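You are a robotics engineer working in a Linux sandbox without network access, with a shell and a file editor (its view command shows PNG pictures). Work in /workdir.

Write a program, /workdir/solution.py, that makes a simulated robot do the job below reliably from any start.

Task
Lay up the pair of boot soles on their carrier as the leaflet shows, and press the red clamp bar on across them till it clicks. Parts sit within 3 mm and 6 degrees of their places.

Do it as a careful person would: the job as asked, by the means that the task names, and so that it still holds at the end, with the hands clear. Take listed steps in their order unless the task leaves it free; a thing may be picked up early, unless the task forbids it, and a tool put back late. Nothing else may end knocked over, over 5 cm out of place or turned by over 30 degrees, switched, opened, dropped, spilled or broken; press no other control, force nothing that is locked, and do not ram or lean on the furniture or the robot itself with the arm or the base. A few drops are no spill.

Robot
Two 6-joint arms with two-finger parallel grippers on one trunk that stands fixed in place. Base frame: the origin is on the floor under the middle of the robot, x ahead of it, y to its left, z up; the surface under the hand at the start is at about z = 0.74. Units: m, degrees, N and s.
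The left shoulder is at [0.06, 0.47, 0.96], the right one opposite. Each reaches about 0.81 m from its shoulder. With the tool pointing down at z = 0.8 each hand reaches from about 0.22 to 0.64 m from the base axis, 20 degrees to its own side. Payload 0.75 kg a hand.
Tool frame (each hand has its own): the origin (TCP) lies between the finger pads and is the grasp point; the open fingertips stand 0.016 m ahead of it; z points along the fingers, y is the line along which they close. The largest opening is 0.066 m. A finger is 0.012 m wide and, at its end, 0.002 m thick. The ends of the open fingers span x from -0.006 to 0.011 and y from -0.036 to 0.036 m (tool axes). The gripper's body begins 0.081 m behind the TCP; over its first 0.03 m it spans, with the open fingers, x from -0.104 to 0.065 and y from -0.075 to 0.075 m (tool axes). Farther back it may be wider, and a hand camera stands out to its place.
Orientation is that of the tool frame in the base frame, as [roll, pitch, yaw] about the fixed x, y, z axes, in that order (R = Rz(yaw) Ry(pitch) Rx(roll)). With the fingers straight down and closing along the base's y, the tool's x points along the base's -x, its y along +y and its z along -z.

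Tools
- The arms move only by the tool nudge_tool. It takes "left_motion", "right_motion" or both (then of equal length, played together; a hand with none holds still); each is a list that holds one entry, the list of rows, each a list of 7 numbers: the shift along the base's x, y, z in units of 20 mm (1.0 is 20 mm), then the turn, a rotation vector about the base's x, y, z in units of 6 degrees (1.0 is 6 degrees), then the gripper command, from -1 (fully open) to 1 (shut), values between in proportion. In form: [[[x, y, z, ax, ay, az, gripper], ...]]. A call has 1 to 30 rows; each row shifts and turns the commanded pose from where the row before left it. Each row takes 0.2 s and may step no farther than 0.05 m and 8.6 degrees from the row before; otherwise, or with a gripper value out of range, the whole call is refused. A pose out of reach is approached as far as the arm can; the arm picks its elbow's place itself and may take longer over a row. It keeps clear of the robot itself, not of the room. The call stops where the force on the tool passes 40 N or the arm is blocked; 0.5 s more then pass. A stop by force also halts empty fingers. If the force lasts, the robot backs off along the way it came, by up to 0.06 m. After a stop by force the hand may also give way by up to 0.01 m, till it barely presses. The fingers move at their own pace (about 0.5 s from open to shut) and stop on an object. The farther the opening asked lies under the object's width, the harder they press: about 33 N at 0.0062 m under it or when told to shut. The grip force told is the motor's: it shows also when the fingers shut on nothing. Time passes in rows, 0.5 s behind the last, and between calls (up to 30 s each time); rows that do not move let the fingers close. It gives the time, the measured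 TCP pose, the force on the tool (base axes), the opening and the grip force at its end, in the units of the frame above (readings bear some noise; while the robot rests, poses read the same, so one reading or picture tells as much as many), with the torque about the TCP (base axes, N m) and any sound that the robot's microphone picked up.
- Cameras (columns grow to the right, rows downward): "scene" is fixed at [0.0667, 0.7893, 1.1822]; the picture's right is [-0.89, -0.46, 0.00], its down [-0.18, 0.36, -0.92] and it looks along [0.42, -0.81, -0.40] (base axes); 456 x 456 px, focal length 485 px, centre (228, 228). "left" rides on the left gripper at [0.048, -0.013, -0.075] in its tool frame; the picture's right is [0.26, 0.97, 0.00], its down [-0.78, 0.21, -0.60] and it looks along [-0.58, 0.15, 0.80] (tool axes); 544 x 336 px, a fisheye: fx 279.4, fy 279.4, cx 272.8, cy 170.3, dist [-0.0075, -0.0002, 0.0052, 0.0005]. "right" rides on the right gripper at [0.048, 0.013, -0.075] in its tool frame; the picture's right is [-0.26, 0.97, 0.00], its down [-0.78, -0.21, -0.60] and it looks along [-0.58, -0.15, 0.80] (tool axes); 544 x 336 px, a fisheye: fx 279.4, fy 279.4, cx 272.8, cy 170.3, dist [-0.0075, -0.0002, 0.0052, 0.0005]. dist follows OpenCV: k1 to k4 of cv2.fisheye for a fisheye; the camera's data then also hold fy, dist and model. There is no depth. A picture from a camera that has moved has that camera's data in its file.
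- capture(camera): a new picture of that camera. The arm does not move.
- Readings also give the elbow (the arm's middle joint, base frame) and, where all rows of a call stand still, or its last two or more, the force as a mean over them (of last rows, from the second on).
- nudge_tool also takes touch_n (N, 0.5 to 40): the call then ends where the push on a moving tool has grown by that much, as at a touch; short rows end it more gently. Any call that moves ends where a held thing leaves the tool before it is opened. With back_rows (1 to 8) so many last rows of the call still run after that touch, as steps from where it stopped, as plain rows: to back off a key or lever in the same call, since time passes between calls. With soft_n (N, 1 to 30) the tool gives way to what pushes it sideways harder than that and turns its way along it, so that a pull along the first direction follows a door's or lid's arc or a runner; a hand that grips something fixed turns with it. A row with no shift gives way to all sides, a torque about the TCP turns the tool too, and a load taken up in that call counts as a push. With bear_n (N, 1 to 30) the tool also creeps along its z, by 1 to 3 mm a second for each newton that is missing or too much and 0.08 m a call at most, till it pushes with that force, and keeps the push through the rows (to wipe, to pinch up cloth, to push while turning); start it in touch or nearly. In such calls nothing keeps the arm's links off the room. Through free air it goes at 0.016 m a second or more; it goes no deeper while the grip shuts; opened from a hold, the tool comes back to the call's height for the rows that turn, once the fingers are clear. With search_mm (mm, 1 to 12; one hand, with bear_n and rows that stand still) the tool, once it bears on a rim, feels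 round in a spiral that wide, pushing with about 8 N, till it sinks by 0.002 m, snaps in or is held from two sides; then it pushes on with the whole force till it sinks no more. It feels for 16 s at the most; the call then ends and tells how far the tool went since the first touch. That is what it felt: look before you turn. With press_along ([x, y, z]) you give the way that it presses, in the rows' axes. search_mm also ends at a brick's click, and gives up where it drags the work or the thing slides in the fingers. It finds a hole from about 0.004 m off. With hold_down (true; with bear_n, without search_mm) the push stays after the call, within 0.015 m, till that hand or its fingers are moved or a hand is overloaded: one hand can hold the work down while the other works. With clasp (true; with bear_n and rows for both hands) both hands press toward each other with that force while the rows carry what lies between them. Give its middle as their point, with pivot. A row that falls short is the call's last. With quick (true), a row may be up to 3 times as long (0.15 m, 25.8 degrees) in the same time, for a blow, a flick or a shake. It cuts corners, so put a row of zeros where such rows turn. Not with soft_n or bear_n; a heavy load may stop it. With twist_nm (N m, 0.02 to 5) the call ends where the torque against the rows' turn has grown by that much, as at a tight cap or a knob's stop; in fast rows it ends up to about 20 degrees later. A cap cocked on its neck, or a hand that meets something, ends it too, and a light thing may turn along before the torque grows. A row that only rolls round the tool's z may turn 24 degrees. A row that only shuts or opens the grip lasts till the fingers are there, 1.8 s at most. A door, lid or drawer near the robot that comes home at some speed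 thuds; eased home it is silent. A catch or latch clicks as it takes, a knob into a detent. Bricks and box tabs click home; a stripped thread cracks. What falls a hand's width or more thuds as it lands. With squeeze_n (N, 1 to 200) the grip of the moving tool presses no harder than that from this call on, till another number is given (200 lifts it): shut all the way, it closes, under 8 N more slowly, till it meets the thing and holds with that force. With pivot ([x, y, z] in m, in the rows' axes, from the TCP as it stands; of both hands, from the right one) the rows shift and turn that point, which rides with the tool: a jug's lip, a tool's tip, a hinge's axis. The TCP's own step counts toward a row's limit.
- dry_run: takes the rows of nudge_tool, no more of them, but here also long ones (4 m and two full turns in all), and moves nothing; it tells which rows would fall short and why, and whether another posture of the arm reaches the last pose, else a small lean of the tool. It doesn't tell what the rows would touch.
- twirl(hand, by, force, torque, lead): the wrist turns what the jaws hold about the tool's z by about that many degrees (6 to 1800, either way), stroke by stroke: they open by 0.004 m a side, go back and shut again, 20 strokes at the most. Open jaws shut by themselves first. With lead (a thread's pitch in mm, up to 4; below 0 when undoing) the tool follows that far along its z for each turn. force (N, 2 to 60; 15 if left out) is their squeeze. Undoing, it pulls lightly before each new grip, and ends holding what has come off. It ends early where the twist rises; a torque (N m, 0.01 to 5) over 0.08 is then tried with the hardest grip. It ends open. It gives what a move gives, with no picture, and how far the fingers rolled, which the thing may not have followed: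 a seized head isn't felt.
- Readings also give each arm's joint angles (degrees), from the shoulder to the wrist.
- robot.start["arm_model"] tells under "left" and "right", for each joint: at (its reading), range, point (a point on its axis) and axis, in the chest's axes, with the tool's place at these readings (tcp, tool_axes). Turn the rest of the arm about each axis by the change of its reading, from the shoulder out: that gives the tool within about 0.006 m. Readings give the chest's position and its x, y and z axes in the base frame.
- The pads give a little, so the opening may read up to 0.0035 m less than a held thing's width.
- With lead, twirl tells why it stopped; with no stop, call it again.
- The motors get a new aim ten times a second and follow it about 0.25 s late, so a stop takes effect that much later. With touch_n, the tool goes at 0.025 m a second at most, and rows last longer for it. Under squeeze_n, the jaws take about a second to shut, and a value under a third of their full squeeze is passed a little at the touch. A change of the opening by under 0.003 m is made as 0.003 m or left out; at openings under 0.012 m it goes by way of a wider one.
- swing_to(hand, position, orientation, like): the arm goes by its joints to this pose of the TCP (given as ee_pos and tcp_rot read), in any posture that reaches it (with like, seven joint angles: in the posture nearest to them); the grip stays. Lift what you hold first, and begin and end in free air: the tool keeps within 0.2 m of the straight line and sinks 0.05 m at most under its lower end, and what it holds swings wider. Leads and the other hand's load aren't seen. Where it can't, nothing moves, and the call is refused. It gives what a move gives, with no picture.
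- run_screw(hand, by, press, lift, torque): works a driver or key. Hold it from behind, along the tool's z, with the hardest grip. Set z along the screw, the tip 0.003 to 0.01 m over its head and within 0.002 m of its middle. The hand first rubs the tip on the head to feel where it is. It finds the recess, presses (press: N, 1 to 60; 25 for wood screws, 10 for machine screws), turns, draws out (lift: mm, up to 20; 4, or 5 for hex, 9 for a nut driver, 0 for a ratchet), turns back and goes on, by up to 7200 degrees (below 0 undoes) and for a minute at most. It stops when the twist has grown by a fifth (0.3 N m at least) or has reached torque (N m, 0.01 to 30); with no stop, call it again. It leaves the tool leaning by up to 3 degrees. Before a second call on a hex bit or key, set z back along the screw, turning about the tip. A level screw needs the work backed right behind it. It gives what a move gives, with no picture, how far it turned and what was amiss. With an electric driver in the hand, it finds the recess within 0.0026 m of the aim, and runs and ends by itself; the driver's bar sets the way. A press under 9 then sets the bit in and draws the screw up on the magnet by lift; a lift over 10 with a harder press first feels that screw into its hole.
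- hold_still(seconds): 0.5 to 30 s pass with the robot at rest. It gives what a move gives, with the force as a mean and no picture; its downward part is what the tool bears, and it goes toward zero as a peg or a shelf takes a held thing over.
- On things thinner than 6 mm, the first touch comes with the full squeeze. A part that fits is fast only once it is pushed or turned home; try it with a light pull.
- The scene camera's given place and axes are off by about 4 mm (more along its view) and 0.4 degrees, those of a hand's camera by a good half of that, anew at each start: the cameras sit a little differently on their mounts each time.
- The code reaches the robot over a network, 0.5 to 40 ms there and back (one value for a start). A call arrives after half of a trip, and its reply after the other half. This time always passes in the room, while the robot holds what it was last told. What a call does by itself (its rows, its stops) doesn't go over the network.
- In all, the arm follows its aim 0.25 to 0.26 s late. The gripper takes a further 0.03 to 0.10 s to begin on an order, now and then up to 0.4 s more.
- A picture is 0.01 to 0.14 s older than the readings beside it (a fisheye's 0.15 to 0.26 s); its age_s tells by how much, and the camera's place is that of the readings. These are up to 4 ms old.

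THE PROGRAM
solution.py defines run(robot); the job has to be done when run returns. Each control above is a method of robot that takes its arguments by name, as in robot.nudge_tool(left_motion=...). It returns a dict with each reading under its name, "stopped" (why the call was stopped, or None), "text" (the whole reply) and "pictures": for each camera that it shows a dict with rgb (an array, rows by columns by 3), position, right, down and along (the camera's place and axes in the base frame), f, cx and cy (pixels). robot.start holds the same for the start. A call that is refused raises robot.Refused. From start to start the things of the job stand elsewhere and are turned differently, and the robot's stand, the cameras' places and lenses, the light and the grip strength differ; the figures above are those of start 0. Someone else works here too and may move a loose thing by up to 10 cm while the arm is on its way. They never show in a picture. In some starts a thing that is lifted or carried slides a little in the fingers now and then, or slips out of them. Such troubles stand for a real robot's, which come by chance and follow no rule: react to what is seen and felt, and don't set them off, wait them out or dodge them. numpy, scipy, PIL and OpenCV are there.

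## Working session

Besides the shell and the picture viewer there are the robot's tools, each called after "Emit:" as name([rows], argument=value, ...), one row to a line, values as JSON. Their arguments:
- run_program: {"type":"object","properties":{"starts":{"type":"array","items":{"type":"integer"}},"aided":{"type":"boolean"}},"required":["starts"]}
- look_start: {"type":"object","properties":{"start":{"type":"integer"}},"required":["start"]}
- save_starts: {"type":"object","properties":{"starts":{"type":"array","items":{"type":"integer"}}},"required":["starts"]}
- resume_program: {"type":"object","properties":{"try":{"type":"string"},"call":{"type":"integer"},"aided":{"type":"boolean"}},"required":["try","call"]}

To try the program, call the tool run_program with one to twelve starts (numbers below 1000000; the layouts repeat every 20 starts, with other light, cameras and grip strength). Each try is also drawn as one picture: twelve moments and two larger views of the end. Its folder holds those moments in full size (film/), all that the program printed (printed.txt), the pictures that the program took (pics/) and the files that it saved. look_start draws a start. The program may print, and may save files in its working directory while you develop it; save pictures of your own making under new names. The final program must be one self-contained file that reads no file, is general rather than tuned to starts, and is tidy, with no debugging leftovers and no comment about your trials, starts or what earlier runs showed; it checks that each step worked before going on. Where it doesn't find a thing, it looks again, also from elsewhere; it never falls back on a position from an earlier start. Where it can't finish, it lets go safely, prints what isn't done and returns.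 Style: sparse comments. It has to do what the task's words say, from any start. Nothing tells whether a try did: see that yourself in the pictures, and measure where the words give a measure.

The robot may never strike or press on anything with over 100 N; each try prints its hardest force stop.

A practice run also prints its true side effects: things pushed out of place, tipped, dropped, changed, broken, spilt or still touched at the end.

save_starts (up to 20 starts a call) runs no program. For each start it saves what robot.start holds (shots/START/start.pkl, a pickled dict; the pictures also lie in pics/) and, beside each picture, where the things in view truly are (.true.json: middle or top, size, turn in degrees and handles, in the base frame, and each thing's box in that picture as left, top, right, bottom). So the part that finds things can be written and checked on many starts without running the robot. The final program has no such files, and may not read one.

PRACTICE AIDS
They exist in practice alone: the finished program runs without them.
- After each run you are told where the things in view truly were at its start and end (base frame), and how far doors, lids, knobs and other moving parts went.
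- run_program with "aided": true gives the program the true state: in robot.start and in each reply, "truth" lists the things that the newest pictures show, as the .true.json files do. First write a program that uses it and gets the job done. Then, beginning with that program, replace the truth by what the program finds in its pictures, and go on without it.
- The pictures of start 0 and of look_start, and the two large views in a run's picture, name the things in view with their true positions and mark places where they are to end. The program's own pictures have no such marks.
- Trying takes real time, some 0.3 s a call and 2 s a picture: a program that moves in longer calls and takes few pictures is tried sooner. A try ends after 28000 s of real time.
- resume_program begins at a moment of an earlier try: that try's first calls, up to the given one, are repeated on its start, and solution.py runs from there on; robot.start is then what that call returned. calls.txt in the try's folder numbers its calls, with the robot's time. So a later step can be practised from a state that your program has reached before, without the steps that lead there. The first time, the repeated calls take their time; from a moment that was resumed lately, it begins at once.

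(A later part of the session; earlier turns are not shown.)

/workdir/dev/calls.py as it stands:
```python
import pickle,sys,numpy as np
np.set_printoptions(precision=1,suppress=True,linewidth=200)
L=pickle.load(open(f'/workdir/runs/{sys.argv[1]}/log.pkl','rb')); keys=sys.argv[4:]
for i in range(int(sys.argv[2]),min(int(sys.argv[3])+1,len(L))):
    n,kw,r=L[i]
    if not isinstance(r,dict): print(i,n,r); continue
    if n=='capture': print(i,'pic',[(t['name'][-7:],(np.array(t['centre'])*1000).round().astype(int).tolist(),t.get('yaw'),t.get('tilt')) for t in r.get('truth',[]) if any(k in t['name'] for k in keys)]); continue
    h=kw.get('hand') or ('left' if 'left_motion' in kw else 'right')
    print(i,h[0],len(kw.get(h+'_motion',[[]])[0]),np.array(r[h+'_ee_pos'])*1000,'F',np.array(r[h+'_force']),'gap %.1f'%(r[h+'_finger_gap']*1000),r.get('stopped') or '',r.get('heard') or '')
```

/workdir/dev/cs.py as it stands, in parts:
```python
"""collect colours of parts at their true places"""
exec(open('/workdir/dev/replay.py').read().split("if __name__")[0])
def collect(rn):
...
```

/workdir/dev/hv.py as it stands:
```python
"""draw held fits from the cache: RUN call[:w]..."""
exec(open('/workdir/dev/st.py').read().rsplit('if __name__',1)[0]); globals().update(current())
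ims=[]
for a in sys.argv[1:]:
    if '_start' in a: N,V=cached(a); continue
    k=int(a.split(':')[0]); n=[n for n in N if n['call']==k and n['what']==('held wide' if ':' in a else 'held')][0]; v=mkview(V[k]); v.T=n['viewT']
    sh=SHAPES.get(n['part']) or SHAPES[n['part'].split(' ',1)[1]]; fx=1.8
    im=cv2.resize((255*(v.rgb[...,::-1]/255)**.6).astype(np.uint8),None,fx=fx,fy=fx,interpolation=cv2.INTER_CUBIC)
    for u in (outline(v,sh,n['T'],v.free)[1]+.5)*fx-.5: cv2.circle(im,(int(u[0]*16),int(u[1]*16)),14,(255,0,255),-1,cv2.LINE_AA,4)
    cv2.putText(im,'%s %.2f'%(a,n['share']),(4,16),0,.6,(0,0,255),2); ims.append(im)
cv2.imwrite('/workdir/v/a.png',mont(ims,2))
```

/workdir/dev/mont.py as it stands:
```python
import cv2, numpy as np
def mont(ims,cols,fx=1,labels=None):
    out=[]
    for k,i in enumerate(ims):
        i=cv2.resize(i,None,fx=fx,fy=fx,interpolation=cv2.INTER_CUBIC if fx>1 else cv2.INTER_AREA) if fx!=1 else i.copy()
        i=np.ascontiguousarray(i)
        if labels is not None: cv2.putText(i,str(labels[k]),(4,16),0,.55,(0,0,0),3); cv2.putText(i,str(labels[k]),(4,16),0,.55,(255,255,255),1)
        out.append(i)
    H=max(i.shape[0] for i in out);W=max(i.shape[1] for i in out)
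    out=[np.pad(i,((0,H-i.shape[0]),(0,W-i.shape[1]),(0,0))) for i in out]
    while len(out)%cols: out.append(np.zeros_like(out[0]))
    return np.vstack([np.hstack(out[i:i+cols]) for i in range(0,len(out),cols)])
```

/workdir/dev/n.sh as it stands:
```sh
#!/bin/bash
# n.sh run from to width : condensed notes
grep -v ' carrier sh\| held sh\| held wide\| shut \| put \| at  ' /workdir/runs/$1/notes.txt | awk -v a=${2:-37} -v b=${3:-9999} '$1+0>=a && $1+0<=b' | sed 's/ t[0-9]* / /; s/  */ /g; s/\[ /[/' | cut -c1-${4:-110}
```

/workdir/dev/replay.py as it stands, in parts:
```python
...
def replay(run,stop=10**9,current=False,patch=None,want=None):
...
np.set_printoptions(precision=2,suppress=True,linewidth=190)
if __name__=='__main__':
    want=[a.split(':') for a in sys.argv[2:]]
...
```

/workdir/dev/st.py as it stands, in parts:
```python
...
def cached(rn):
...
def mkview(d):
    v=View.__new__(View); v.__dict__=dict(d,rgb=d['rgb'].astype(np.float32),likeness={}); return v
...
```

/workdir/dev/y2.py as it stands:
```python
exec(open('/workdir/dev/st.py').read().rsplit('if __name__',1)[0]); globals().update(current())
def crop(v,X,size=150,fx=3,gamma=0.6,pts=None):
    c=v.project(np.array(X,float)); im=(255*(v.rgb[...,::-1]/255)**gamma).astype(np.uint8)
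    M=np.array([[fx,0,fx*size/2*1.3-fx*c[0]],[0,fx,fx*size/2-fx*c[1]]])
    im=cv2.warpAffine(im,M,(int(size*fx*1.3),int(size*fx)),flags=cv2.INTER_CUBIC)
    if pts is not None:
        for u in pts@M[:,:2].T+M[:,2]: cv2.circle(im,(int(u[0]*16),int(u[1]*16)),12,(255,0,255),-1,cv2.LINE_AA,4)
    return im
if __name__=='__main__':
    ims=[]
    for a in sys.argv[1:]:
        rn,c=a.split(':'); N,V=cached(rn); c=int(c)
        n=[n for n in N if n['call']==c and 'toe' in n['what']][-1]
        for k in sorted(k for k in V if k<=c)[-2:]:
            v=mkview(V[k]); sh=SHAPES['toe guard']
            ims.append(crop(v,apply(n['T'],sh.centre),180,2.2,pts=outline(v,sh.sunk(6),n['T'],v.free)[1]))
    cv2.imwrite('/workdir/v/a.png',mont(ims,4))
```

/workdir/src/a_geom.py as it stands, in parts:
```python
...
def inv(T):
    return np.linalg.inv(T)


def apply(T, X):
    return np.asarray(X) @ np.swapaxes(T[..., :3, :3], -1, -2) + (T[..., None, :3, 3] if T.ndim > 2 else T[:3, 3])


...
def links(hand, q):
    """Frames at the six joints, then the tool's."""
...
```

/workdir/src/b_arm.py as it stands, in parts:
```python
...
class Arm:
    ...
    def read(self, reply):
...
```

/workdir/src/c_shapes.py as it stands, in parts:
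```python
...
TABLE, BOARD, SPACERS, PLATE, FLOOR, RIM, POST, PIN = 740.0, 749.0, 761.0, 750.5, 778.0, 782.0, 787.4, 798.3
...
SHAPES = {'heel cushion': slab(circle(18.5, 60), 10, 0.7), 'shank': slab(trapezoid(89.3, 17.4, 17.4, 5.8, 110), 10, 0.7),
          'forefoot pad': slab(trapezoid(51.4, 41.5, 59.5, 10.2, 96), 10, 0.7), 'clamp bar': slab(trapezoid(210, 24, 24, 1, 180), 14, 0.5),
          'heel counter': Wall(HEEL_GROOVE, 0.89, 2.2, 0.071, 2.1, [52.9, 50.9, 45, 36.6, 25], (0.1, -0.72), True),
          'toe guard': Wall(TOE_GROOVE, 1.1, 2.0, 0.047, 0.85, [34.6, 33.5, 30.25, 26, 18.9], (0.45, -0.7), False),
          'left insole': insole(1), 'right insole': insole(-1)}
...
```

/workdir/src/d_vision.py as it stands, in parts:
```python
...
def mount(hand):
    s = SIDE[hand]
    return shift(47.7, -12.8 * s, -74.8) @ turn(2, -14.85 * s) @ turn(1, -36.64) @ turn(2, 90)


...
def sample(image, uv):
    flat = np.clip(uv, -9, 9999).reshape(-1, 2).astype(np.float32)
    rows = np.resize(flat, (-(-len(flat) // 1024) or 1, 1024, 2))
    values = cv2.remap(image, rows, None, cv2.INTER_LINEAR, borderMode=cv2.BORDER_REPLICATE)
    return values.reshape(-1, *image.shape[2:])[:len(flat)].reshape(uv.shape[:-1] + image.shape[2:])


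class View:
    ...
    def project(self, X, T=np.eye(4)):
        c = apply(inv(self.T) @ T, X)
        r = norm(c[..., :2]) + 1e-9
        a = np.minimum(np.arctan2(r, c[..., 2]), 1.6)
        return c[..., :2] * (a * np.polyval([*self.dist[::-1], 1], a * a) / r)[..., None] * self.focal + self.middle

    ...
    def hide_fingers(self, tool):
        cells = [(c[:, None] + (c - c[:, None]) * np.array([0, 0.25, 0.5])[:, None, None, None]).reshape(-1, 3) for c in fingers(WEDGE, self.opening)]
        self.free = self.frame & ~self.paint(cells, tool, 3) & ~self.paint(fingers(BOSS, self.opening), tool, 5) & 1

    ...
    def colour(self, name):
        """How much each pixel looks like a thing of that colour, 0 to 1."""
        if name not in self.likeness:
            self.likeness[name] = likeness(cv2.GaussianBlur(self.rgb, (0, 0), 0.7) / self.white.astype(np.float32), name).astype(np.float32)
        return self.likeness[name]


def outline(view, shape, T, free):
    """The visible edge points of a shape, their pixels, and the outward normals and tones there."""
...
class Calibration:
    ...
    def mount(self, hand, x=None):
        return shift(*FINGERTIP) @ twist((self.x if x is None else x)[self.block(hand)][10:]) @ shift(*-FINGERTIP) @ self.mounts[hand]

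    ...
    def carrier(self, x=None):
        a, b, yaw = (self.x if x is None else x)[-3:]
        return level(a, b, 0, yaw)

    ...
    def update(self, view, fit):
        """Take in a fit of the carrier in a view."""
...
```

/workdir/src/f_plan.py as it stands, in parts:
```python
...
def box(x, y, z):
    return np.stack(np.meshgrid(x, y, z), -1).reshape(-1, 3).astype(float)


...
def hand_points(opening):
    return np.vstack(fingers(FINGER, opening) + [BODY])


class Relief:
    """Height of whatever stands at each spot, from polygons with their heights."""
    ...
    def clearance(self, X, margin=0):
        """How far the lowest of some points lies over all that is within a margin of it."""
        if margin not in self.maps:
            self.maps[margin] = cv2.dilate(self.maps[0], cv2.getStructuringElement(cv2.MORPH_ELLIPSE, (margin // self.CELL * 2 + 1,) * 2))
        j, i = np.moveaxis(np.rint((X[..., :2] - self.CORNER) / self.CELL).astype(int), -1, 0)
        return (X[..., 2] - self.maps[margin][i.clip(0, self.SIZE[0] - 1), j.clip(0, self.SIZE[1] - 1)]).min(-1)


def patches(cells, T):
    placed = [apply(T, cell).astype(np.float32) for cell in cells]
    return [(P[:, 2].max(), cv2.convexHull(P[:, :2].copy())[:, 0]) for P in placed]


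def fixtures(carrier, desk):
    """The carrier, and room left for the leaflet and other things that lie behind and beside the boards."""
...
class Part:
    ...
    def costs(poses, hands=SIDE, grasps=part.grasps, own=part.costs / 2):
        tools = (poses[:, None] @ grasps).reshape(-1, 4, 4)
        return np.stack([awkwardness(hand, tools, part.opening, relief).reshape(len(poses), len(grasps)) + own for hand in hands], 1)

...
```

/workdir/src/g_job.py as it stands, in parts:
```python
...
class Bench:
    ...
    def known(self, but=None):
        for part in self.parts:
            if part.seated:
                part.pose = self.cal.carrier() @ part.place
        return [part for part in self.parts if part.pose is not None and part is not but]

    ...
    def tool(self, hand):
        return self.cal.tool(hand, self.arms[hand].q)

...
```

```bash
cd /workdir && grep -h ' held\| poke\| shut\| at ' runs/021_start55/notes.txt | awk '$1>99 && $1<145' | cut -c1-120 | grep -v wide; python3 dev/calls.py 021_start55 99 146 shank | grep pic | cut -c1-200;  dev/n.sh 021_start51 195 206 150 | grep -v ' carrier '; python3 dev/calls.py 021_start51 195 215 counter | cut -c1-200; dev/n.sh 021_start55 309 340 150 | grep -v ' carrier '; python3 dev/calls.py 021_start55 320 340 toe | cut -c1-200
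```

```text
106 t269 at  [ 0.25  0.16 -0.06  0.01 -0.12 -0.07]
107 t270 shut  16.8 32.9
109 t272 held sh0.82 n77 [-1.   -0.08 -0.67  1.03  0.33 -0.12]
111 t278 held sh0.84 n77 [ 0.13  0.02  0.04  0.15  1.04 -0.29]
113 t281 held sh0.84 n77 [ 0.03  0.03 -0.02  0.1   0.46 -0.19]
113 t281 poke  [ 0.86  1.37  0.22  1.74  7.66  8.45 -0.5 ]
115 t283 held sh0.85 n77 [ 0.21 -0.02  0.12  0.16  1.1  -0.3 ]
117 t286 held sh0.83 n78 [-0.37 -0.02 -0.12 -0.04 -0.7   0.03]
117 t286 poke  [-0.99 -0.83  0.21  1.37  3.04  5.93 -0.1 ]
119 t288 held sh0.86 n76 [-0.12 -0.05  0.02  0.03  0.2  -0.04]
121 t291 held sh0.85 n76 [-0.15  0.03 -0.03  0.03 -0.01 -0.07]
121 t291 poke  [-0.07  0.14 -0.14  0.24  5.5   5.92 -0.9 ]
123 t293 held sh0.87 n76 [-0.04 -0.01 -0.    0.07  0.31 -0.15]
125 t296 held sh0.85 n76 [-0.22  0.02 -0.04  0.02 -0.2  -0.04]
125 t296 poke  [ 0.14  0.01 -0.2   0.18  6.33  7.01  0.  ]
127 t298 held sh0.85 n77 [ 0.17 -0.01  0.03  0.16  0.95 -0.29]
129 t301 held sh0.84 n78 [-0.39 -0.01 -0.09 -0.06 -0.75  0.1 ]
129 t301 poke  [-0.7  -0.86  0.51  1.37  4.21  6.83  0.  ]
131 t303 held sh0.85 n77 [ 0.28 -0.02  0.16  0.22  1.28 -0.3 ]
133 t306 held sh0.83 n76 [ 0.07  0.04  0.03  0.1   0.82 -0.2 ]
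133 t306 poke  [ 1.29  0.4  -0.23  1.32  6.65  7.39 -0.6 ]
135 t308 held sh0.86 n76 [ 0.08  0.03  0.21  0.16  0.78 -0.22]
137 t311 held sh0.84 n77 [-0.19  0.    0.03 -0.01  0.16  0.02]
137 t311 poke  [-0.62 -0.83  0.03  1.04  4.15  5.43 -0.8 ]
139 t313 held sh0.86 n76 [-0.08 -0.01  0.1   0.07  0.37 -0.11]
141 t315 held sh0.83 n78 [-0.41  0.02 -0.05 -0.06 -0.64  0.04]
141 t315 poke  [-0.17 -0.83  0.05  0.87  2.82  4.82 -0.3 ]
99 pic [('n shank', [466, 175, 777], 88.0, 0), ('n shank', [478, -178, 754], -90.0, 0)]
103 pic [('n shank', [466, 175, 777], 88.0, 0), ('n shank', [478, -178, 754], -90.0, 0)]
109 pic [('n shank', [466, 175, 777], 88.0, 0), ('n shank', [478, -177, 777], -90.0, 0)]
111 pic [('n shank', [466, 175, 777], 88.0, 0), ('n shank', [466, 27, 796], -88.0, 2)]
113 pic [('n shank', [466, 175, 777], 88.0, 0), ('n shank', [467, 28, 786], -87.0, 3)]
115 pic [('n shank', [466, 175, 777], 88.0, 0), ('n shank', [467, 28, 793], -87.0, 2)]
117 pic [('n shank', [466, 175, 777], 88.0, 0), ('n shank', [465, 25, 781], -88.0, 3)]
119 pic [('n shank', [466, 175, 777], 88.0, 0), ('n shank', [464, 24, 791], -87.0, 3)]
121 pic [('n shank', [466, 175, 777], 88.0, 0), ('n shank', [466, 26, 782], -88.0, 2)]
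123 pic [('n shank', [466, 175, 777], 88.0, 0), ('n shank', [466, 25, 794], -88.0, 2)]
125 pic [('n shank', [466, 175, 777], 88.0, 0), ('n shank', [466, 26, 783], -88.0, 2)]
127 pic [('n shank', [466, 175, 777], 88.0, 0), ('n shank', [466, 26, 791], -88.0, 2)]
129 pic [('n shank', [466, 175, 777], 88.0, 0), ('n shank', [465, 25, 782], -87.0, 2)]
131 pic [('n shank', [466, 175, 777], 88.0, 0), ('n shank', [465, 26, 794], -87.0, 3)]
133 pic [('n shank', [466, 175, 777], 88.0, 0), ('n shank', [468, 26, 783], -88.0, 2)]
135 pic [('n shank', [466, 175, 777], 88.0, 0), ('n shank', [467, 27, 795], -87.0, 2)]
137 pic [('n shank', [466, 175, 777], 88.0, 0), ('n shank', [465, 25, 781], -88.0, 2)]
139 pic [('n shank', [466, 175, 777], 88.0, 0), ('n shank', [464, 24, 791], -88.0, 2)]
141 pic [('n shank', [466, 175, 777], 88.0, 0), ('n shank', [466, 25, 780], -88.0, 2)]
146 pic [('n shank', [466, 175, 777], 88.0, 0), ('n shank', [466, 25, 777], -88.0, 0)]
195 left heel counter sh0.94 n248 [-0.47 0.27 -0.26 -0.28 -0.06 -0.32 0.94 0.28]
195 inspect [-0.47 0.27 -0.26 -0.28 -0.06 -0.32 0.94]
195 plan right heel counter right 0.5 10
200 right heel counter sh0.84 n137 [0.42 0.27 1.19 -0.02 0.58 0.04 0.84 0.57]
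205 TROUBLE the right heel counter is not seen in the hand
195 pic [('counter', [371, 75, 798], -90.0, 0), ('counter', [337, -225, 775], 176.0, 0)]
196 l 30 [477.6 213.6 975. ] F [ 0.8  0.2 -1.2] gap 66.1  
197 l 8 [484.6 231.7 986. ] F [ 0.6 -0.7  0.9] gap 66.1  
198 r 30 [ 372.3 -190.3  871.2] F [ 3.7  3.1 -0.7] gap 66.1  
199 r 10 [ 339.8 -191.   849.2] F [ 1.3  1.3 -0.8] gap 66.1  
200 pic [('counter', [371, 75, 798], -90.0, 0), ('counter', [337, -225, 775], 176.0, 0)]
201 r 2 [ 339.2 -191.   849.3] F [-0.3  0.8 -0.4] gap 17.6  
202 r 12 [ 340.  -193.3  806.8] F [ 0.1 -0.3  0.5] gap 17.6  
203 r 2 [ 340.2 -193.2  807. ] F [ 0.  -1.  -0.2] gap 2.2  
204 r 8 [ 339.4 -194.5  831.2] F [-0.7  0.  -0.4] gap 2.2  
205 pic [('counter', [371, 75, 798], -90.0, 0), ('counter', [338, -224, 799], -180.0, 0)]
206 r 11 [ 339.3 -193.8  826.5] F [-0.2 -0.1 -0.4] gap 2.2  
207 r 8 [ 341.3 -192.8  808.7] F [ 0.5 -0.9 -1. ] gap 2.2  
208 r 1 [ 340.6 -192.6  808.7] F [-1.  -1.1 -0.3] gap 2.2  
209 r 2 [ 341.2 -192.   808.9] F [0.1 0.7 0.3] gap 18.2  
210 r 11 [ 340.4 -193.4  852.6] F [-0.4 -1.7 -1.1] gap 18.2  
211 r 2 [ 340.5 -193.2  852.8] F [ 0.4 -0.2 -0.5] gap 66.1  
212 r 17 [ 413.1 -278.6  949.5] F [ 1.1  1.6 -0.4] gap 66.1  
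213 pic [('counter', [371, 75, 798], -90.0, 0), ('counter', [340, -224, 775], -179.0, 0)]
214 r 25 [ 276.3 -291.6  950.5] F [ 0.9  1.1 -0.1] gap 66.1  
215 pic [('counter', [371, 75, 798], -90.0, 0), ('counter', [340, -224, 775], -179.0, 0)]
309 left toe guard sh0.80 n223 [0.11 -0.64 0.82 0.68 -0.66 -1.52 0.8 0.95]
309 inspect [0.11 -0.64 0.82 0.68 -0.66 -1.52 0.8 ]
309 plan right toe guard right 6.6 30
313 right toe guard sh0.84 n169 [0.46 0.52 1.17 1.47 0.16 -0.32 0.84 5.1 ]
322 poke [-0.33 1.12 -0.03 1.18 1.92 1.96 -0.4 ]
326 plan right toe guard left 1.8 35
331 right toe guard sh0.83 n177 [-4.87 -0.26 -1.98 -0.74 0.53 1.63 0.83 0.95]
338 TROUBLE the fingers missed the right toe guard
320 pic [('e guard', [610, 158, 789], -96.0, 0), ('e guard', [486, -93, 778], -60.0, 1)]
321 r 8 [469.8 -66.3 780.9] F [-2.1 -1.9 -0.4] gap 1.4  
322 pic [('e guard', [610, 158, 789], -96.0, 0), ('e guard', [487, -93, 769], -60.0, 1)]
323 r 1 [469.7 -66.9 780.8] F [-1.6 -1.7  0.2] gap 1.4  
324 r 2 [469.7 -66.8 781.1] F [-0.4  0.1 -1. ] gap 18.6  
325 r 11 [470.  -65.2 827.4] F [0.9 1.5 0.2] gap 18.6  
326 r 2 [469.9 -65.5 827.4] F [-0.2  0.2 -1.1] gap 66.1  
327 r 30 [ 477.2 -124.4  961.2] F [-1.2 -0.1 -2.3] gap 66.1  
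328 r 9 [ 472.7 -133.3  988.7] F [-2.  -2.3 -2.5] gap 66.1  
329 l 30 [534.5  43.7 879. ] F [-4.1  4.2  0.3] gap 65.8  
330 l 14 [480.8 -70.  837.6] F [-1.7  3.8 -1.1] gap 65.8  
331 pic [('e guard', [610, 158, 789], -96.0, 0), ('e guard', [484, -94, 766], -59.0, 0)]
332 l 2 [481.6 -71.4 838.9] F [-0.3 -0.7 -0.7] gap 18.0  
333 l 13 [473.7 -79.1 810. ] F [-2.1  1.  10.1] gap 18.0  
334 l 2 [473.9 -79.1 810.1] F [-2.9  1.1  9.4] gap 0.0  
335 l 1 [473.7 -79.8 810.4] F [ 1.6 -1.9  4.3] gap 0.0  
336 l 2 [473.8 -79.8 810.7] F [-0.2 -0.6  1.2] gap 18.0  
337 l 11 [473.5 -79.1 852.8] F [ 0.1 -0.3 -0.1] gap 18.0  
338 l 2 [473.6 -79.3 853.1] F [ 0.5 -0.1 -0.1] gap 65.8  
339 l 23 [536.5 163.7 972.2] F [-2.6  1.2 -1.3] gap 65.8  
340 pic [('e guard', [610, 158, 789], -96.0, 0), ('e guard', [484, -94, 766], -59.0, 0)]
```

```bash
cd /workdir && grep -h ' at \| held' runs/021_start55/notes.txt | tail -4;  grep -h ' at \| held' runs/021_start51/notes.txt | tail -3; python3 dev/hv.py 021_start51 205 205:w; cp v/a.png v/b.png; python3 dev/replay.py 021_start55 331:toe 340; python3 - <<'E'
import cv2,numpy as np
a=cv2.imread('/workdir/v/a.png'); b=cv2.imread('/workdir/v/b.png'); b=cv2.resize(b,(a.shape[1],b.shape[0]*a.shape[1]//b.shape[1])); cv2.imwrite('/workdir/v/a.png',np.vstack([a,b]))
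E
```

```text
318 t665 held sh0.88 n97 [-2.1  -1.   -1.7  -1.06 -0.1   1.23]
320 t674 held sh0.88 n54 [ 0.    0.04  0.06  0.1  -0.4   0.06]
322 t676 held sh0.88 n54 [ 0.03  0.03  0.06  0.12 -0.35  0.07]
333 t707 at  [-1.18 -9.26 21.43 -2.39 -0.44  0.4 ]
202 t452 at  [ 1.74  0.72  1.27  0.17 -0.22 -0.16]
205 t455 held sh0.40 n40 [-0.55 -0.08 -0.12  0.21  2.51  6.17]
205 t455 held wide sh0.42 n44 [-0.67  0.08 -3.48  0.06  2.31  6.6 ]
```

View /workdir/v/a.png

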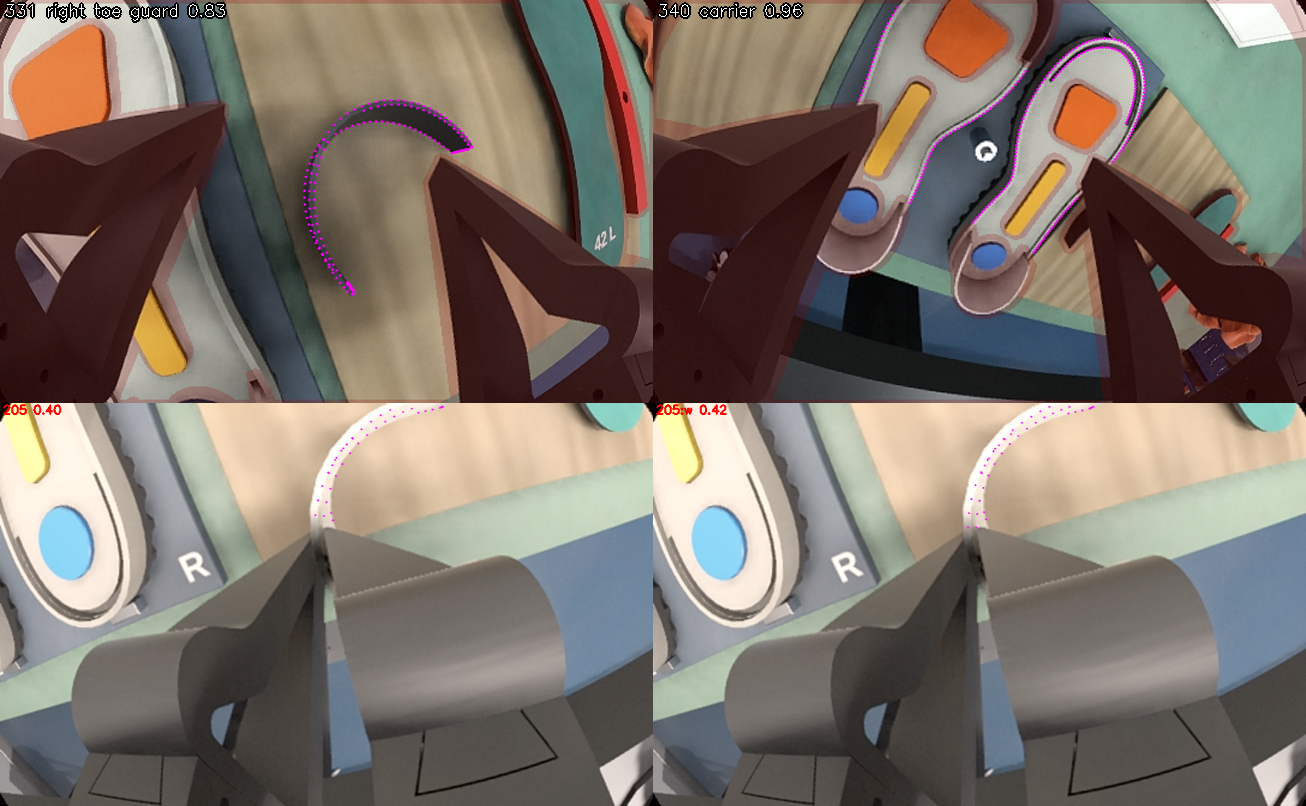

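```bash
cd /workdir && cat > dev/z11.py <<'E'
exec(open('/workdir/dev/replay.py').read().split("if __name__")[0])
rn,k=sys.argv[1],int(sys.argv[2])
G,N=replay(rn,k,want=[]); job=G['job']; globals().update({k:v for k,v in G.items() if k not in('run','note')})
h=job.busy; T=job.tool(h); C=job.cal.carrier(); print(h,job.arms[h].q); print(inv(C)@T)
R=Relief(fixtures(C,job.desk)+job.blocks+[p for part in job.known() if part.seated for p in patches(part.shape.cells,part.pose)],BOARD)
P=box(np.arange(-110,70,10),np.arange(-80,81,10),np.arange(-160,-79,10))
X=apply(T,P); c=R.clearance(X[:,None],2)
for i in np.argsort(c)[:14]: print(P[i],apply(inv(C),X[i]).round(),c[i].round())
P=hand_points(18); X=apply(T,P); c=R.clearance(X[:,None],2); print()
for i in np.argsort(c)[:5]: print(P[i],apply(inv(C),X[i]).round(),c[i].round())
F=links(h,job.arms[h].q); print([apply(inv(C),f[:3,3]).round() for f in F])
E
python3 dev/z11.py 021_start55 333; python3 dev/calls.py 021_start55 305 340 carrier counter | grep pic | cut -c1-200; python3 - <<'E'
import pickle
L=pickle.load(open('/workdir/runs/021_start55/log.pkl','rb')); print(L[333][2]['text'][:900])
E
```

```text
left [-56.6   57.96  52.32  22.56  34.26 130.66]
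[[   0.74   -0.46    0.5   -12.86]
 [  -0.33   -0.89   -0.33 -168.59]
 [   0.59    0.08   -0.8   804.2 ]
 [   0.      0.      0.      1.  ]]
[-110.    0.  -80.] [-134. -106.  803.] -18.0
[-110.  -10.  -90.] [-134.  -94.  810.] -12.0
[-110.  -80.  -80.] [-97. -35. 797.] -12.0
[-100.  -10.  -80.] [-122. -101.  808.] -11.0
[-100.    0.  -80.] [-126. -110.  809.] -10.0
[-110.  -70.  -90.] [-107.  -41.  806.] -6.0
[-110.  -10. -100.] [-139.  -91.  818.] -6.0
[-100.    0.  -90.] [-131. -106.  817.] -4.0
[-110.  -80.  -90.] [-102.  -32.  805.] -4.0
[-100.  -80.  -80.] [-90. -39. 803.] -3.0
[-110.  -70. -100.] [-112.  -38.  814.] -1.0
[-90. -10. -80.] [-114. -104.  814.] -0.0
[-110.  -20. -110.] [-140.  -79.  826.] 1.0
[-100.  -10. -100.] [-132.  -94.  824.] 1.0

[-104.    -10.9  -105.92] [-137.  -90.  827.] 3.0
[-98.36 -25.   -93.  ] [-120.  -84.  818.] 36.0
[-104.  -25.  -93.] [-124.  -82.  815.] 37.0
[-104.  -25.  -93.] [-124.  -82.  815.] 37.0
[-104.   -10.9  -93. ] [-131.  -94.  816.] 38.0
[array([-419.,  375.,  960.]), array([-419.,  375.,  960.]), array([-267.,  133., 1069.]), array([-117., -105.,  965.]), array([-117., -105.,  965.]), array([-117., -105.,  965.]), array([ -17., -183.,  810.])]
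307 pic [('carrier', [494, 99, 769], -90.0, 0), ('counter', [376, 172, 798], -90.0, 0), ('counter', [377, 24, 798], -89.0, 0)]
309 pic [('carrier', [494, 99, 769], -90.0, 0), ('counter', [376, 172, 798], -90.0, 0), ('counter', [377, 24, 798], -89.0, 0)]
313 pic [('carrier', [494, 99, 769], -90.0, 0), ('counter', [376, 172, 798], -90.0, 0), ('counter', [377, 24, 798], -89.0, 0)]
318 pic [('carrier', [494, 99, 769], -90.0, 0), ('counter', [376, 172, 798], -90.0, 0), ('counter', [377, 24, 798], -89.0, 0)]
320 pic [('carrier', [494, 99, 769], -90.0, 0), ('counter', [376, 172, 798], -90.0, 0), ('counter', [377, 24, 798], -89.0, 0)]
322 pic [('carrier', [494, 99, 769], -90.0, 0), ('counter', [376, 172, 798], -90.0, 0), ('counter', [377, 24, 798], -89.0, 0)]
331 pic [('carrier', [494, 99, 769], -90.0, 0), ('counter', [376, 172, 798], -90.0, 0), ('counter', [377, 24, 798], -89.0, 0)]
340 pic [('carrier', [494, 99, 769], -90.0, 0), ('counter', [376, 172, 798], -90.0, 0), ('counter', [377, 24, 798], -90.0, 0)]
clock: 707.1
left_ee_pos: [0.4737, -0.0791, 0.81]
left_tcp_rot: [168.3, -37.7, -17.9]
left_force: [-2.1, 1.0, 10.1]
left_wrist_torque: [0.68, 1.33, 0.14]
left_finger_gap: 0.018
left_gripper_force: 0.0
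left_joint angles: [56.6, 58.0, 0.0, 52.3, -22.6, 34.2, -130.7]
left_elbow: [0.2169, 0.2312, 1.0678]
right_ee_pos: [0.4732, -0.1337, 0.9901]
right_tcp_rot: [-179.1, -2.6, 114.3]
right_force: [1.6, 2.3, 0.3]
right_wrist_torque: [-0.02, 0.07, -0.02]
right_finger_gap: 0.0661
right_gripper_force: 0.0
right_joint angles: [38.1, 39.1, 0.0, 44.3, 2.8, 96.8, 104.1]
right_elbow: [0.245, -0.3248, 1.1552]
left joints allow a turn about the tool's z of: [40.0, -300.0]
chest position: [-0.0003, 0.0001, 0.9599]
chest axes: [[1.0, 0.0, 0.0002], [0.0, 1.0, 0.0], [-0.0002, 0.0, 1.0]]
```

```bash
cd /workdir && cat > dev/z12.py <<'E'
exec(open('/workdir/dev/y2.py').read().rsplit('if __name__',1)[0])
N,V=cached('021_start51'); ims=[]
for k in (184,186,205):
    n=[n for n in N if n['call']==k and n['what']=='held'][0]; v=mkview(V[k]); v.T=n['viewT']; sh=SHAPES['heel counter']
    X=apply(n['T'],sh.band[0]); uv=v.project(X); ok=sample(v.free,uv)>0; c=X[ok].mean(0)
    ims.append(crop(v,c,130,3.5,1.6,outline(v,sh,n['T'],v.free)[1])); print(v.white)
    w=mkview(V[k]); w.T=v.T; w.rgb=np.dstack([v.colour('white')*255]*3); ims.append(crop(w,c,130,3.5,1))
print(v.rgb[40,168:196].astype(int))
cv2.imwrite('/workdir/v/a.png',mont(ims[::2]+ims[1::2],3))
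E
python3 dev/z12.py
```

```text
[1.06 1.01 0.93]
[1.06 1.01 0.93]
[1.11 1.   0.89]
[[165 179 152]
 [164 177 151]
 [163 175 149]
 [160 173 147]
 [160 172 146]
 [159 171 146]
 [158 168 144]
 [157 168 144]
 [158 168 144]
 [160 167 143]
 [161 160 132]
 [178 162 129]
 [207 176 138]
 [232 191 149]
 [243 199 155]
 [243 198 154]
 [242 198 152]
 [241 197 152]
 [241 197 153]
 [240 196 151]
 [240 195 151]
 [237 193 149]
 [237 193 148]
 [238 193 150]
 [235 192 148]
 [233 190 146]
 [232 188 144]
 [230 186 143]]
```

View /workdir/v/a.png

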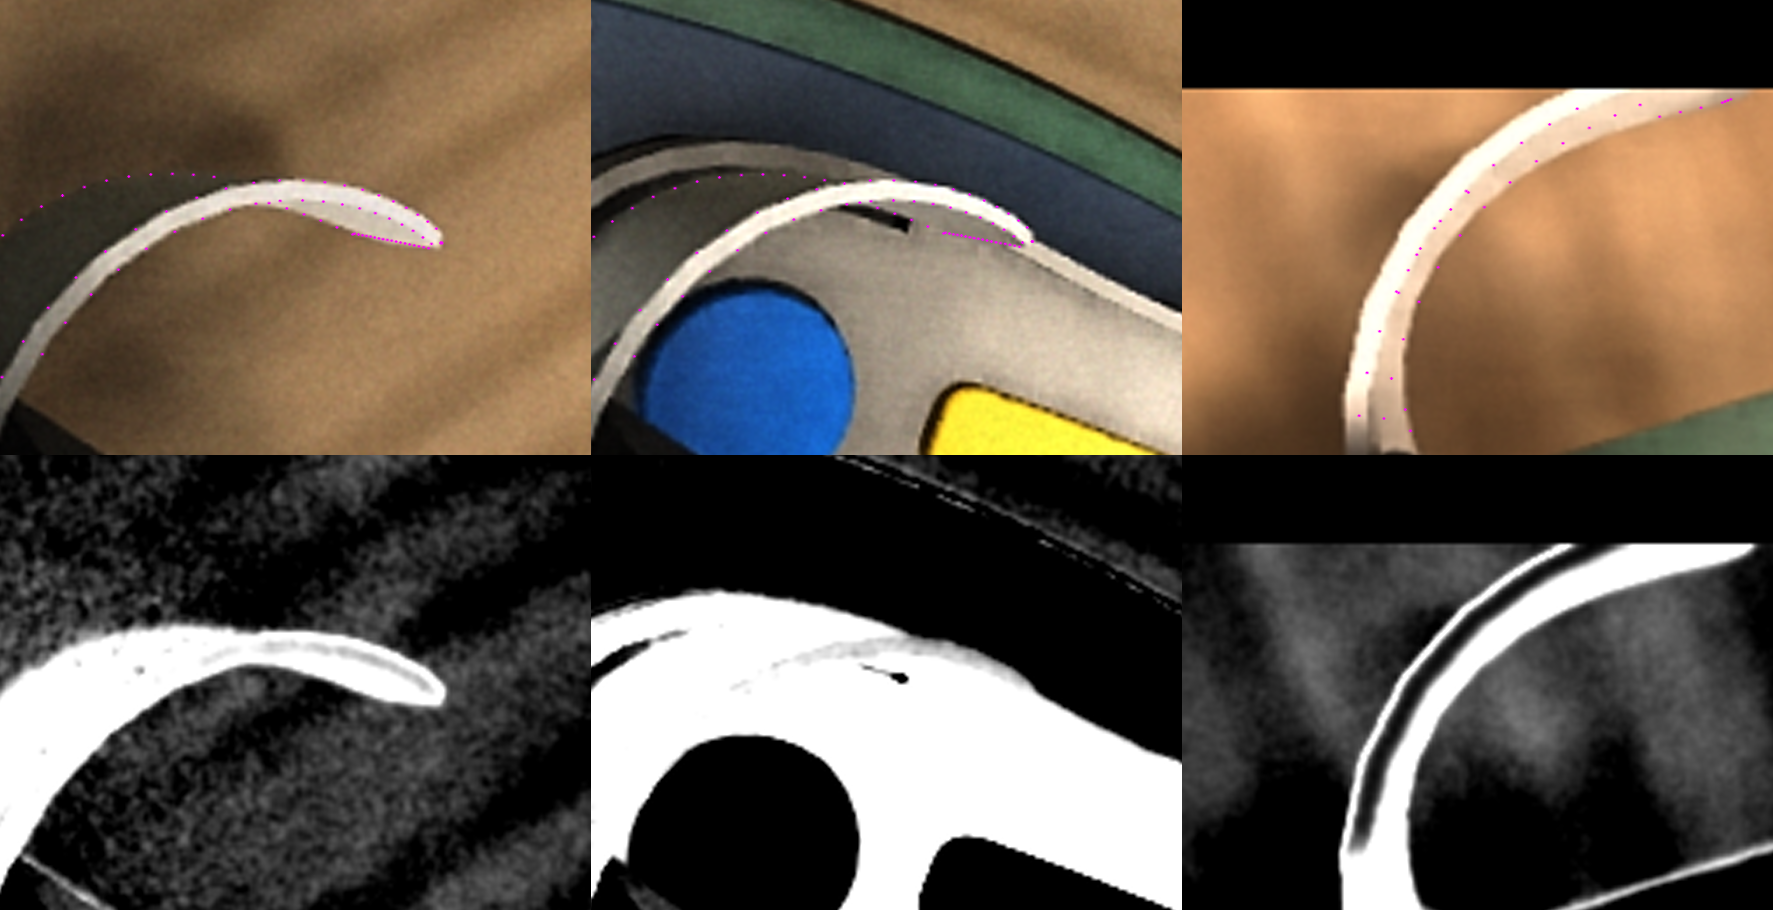

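```bash
cd /workdir && cat > dev/z13.py <<'E'
exec(open('/workdir/dev/y2.py').read().rsplit('if __name__',1)[0])
N,V=cached('021_start51')
for k in (184,205):
  v=mkview(V[k]); v.T=mount(v.hand)
  for kind in ('heel counter','toe guard','shank'):
    p=Part(kind,1); v.opening=p.width; v.hide_fingers(np.eye(4))
    X = apply(inv(p.grasps), p.shape.points) - [47.7, 0, -74.8]
    ahead = np.degrees(np.arctan2(-X[..., 0], X[..., 2]))
    shown = ((ahead < 68) & ((ahead > 27) | (ahead > 5) & (abs(X[..., 1]) < p.width / 2 + 2))).mean(1)
    real=np.array([(sample(v.free,v.project(p.shape.points,inv(g)))>0).mean() for g in p.grasps])
    o=np.argsort(p.costs)[:8]
    print(v.hand,kind,'corr %.2f'%np.corrcoef(shown,real)[0,1],[(round(p.costs[i],2),int(np.degrees(np.arctan2(p.grasps[i][2,0],-p.grasps[i][2,2]))),round(shown[i],2),round(real[i],2)) for i in o].__repr__().replace('np.float64',''))
print(v.project(np.array([[2.4,0,17.3],[30,0,17],[-30,0,17]])),mount('left'))
E
python3 dev/z13.py
```

```text
left heel counter corr -0.45 [((0.47), 9, (0.57), (0.46)), ((0.47), 9, (0.57), (0.5)), ((0.48), 4, (0.6), (0.45)), ((0.48), 4, (0.6), (0.41)), ((0.49), 14, (0.57), (0.48)), ((0.49), 14, (0.57), (0.49)), ((0.51), 4, (0.57), (0.48)), ((0.51), 4, (0.57), (0.37))]
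left toe guard corr -0.50 [((0.39), 9, (0.67), (0.19)), ((0.39), 9, (0.67), (0.4)), ((0.4), 14, (0.67), (0.4)), ((0.4), 14, (0.67), (0.2)), ((0.41), 9, (0.72), (0.37)), ((0.41), 9, (0.72), (0.35)), ((0.42), 9, (0.62), (0.2)), ((0.42), 9, (0.62), (0.43))]
left shank corr 0.63 [((0.14), 9, (0.88), (0.91)), ((0.14), 9, (0.87), (0.92)), ((0.15), 14, (0.88), (0.9)), ((0.15), 14, (0.88), (0.91)), ((0.19), 4, (0.87), (0.91)), ((0.19), 4, (0.87), (0.91)), ((0.21), 19, (0.91), (0.92)), ((0.21), 19, (0.91), (0.92))]
right heel counter corr -0.45 [((0.47), 9, (0.57), (0.49)), ((0.47), 9, (0.57), (0.46)), ((0.48), 4, (0.6), (0.4)), ((0.48), 4, (0.6), (0.45)), ((0.49), 14, (0.57), (0.49)), ((0.49), 14, (0.57), (0.48)), ((0.51), 4, (0.57), (0.37)), ((0.51), 4, (0.57), (0.48))]
right toe guard corr -0.49 [((0.39), 9, (0.67), (0.39)), ((0.39), 9, (0.67), (0.19)), ((0.4), 14, (0.67), (0.2)), ((0.4), 14, (0.67), (0.4)), ((0.41), 9, (0.72), (0.35)), ((0.41), 9, (0.72), (0.36)), ((0.42), 9, (0.62), (0.43)), ((0.42), 9, (0.62), (0.2))]
right shank corr 0.62 [((0.14), 9, (0.88), (0.92)), ((0.14), 9, (0.87), (0.93)), ((0.15), 14, (0.88), (0.93)), ((0.15), 14, (0.88), (0.91)), ((0.19), 4, (0.87), (0.9)), ((0.19), 4, (0.87), (0.9)), ((0.21), 19, (0.91), (0.93)), ((0.21), 19, (0.91), (0.9))]
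[[270.73 123.64]
 [248.9   53.13]
 [290.24 189.06]] [[  0.26  -0.78  -0.58  47.7 ]
 [  0.97   0.21   0.15 -12.8 ]
 [  0.    -0.6    0.8  -74.8 ]
 [  0.     0.     0.     1.  ]]
```

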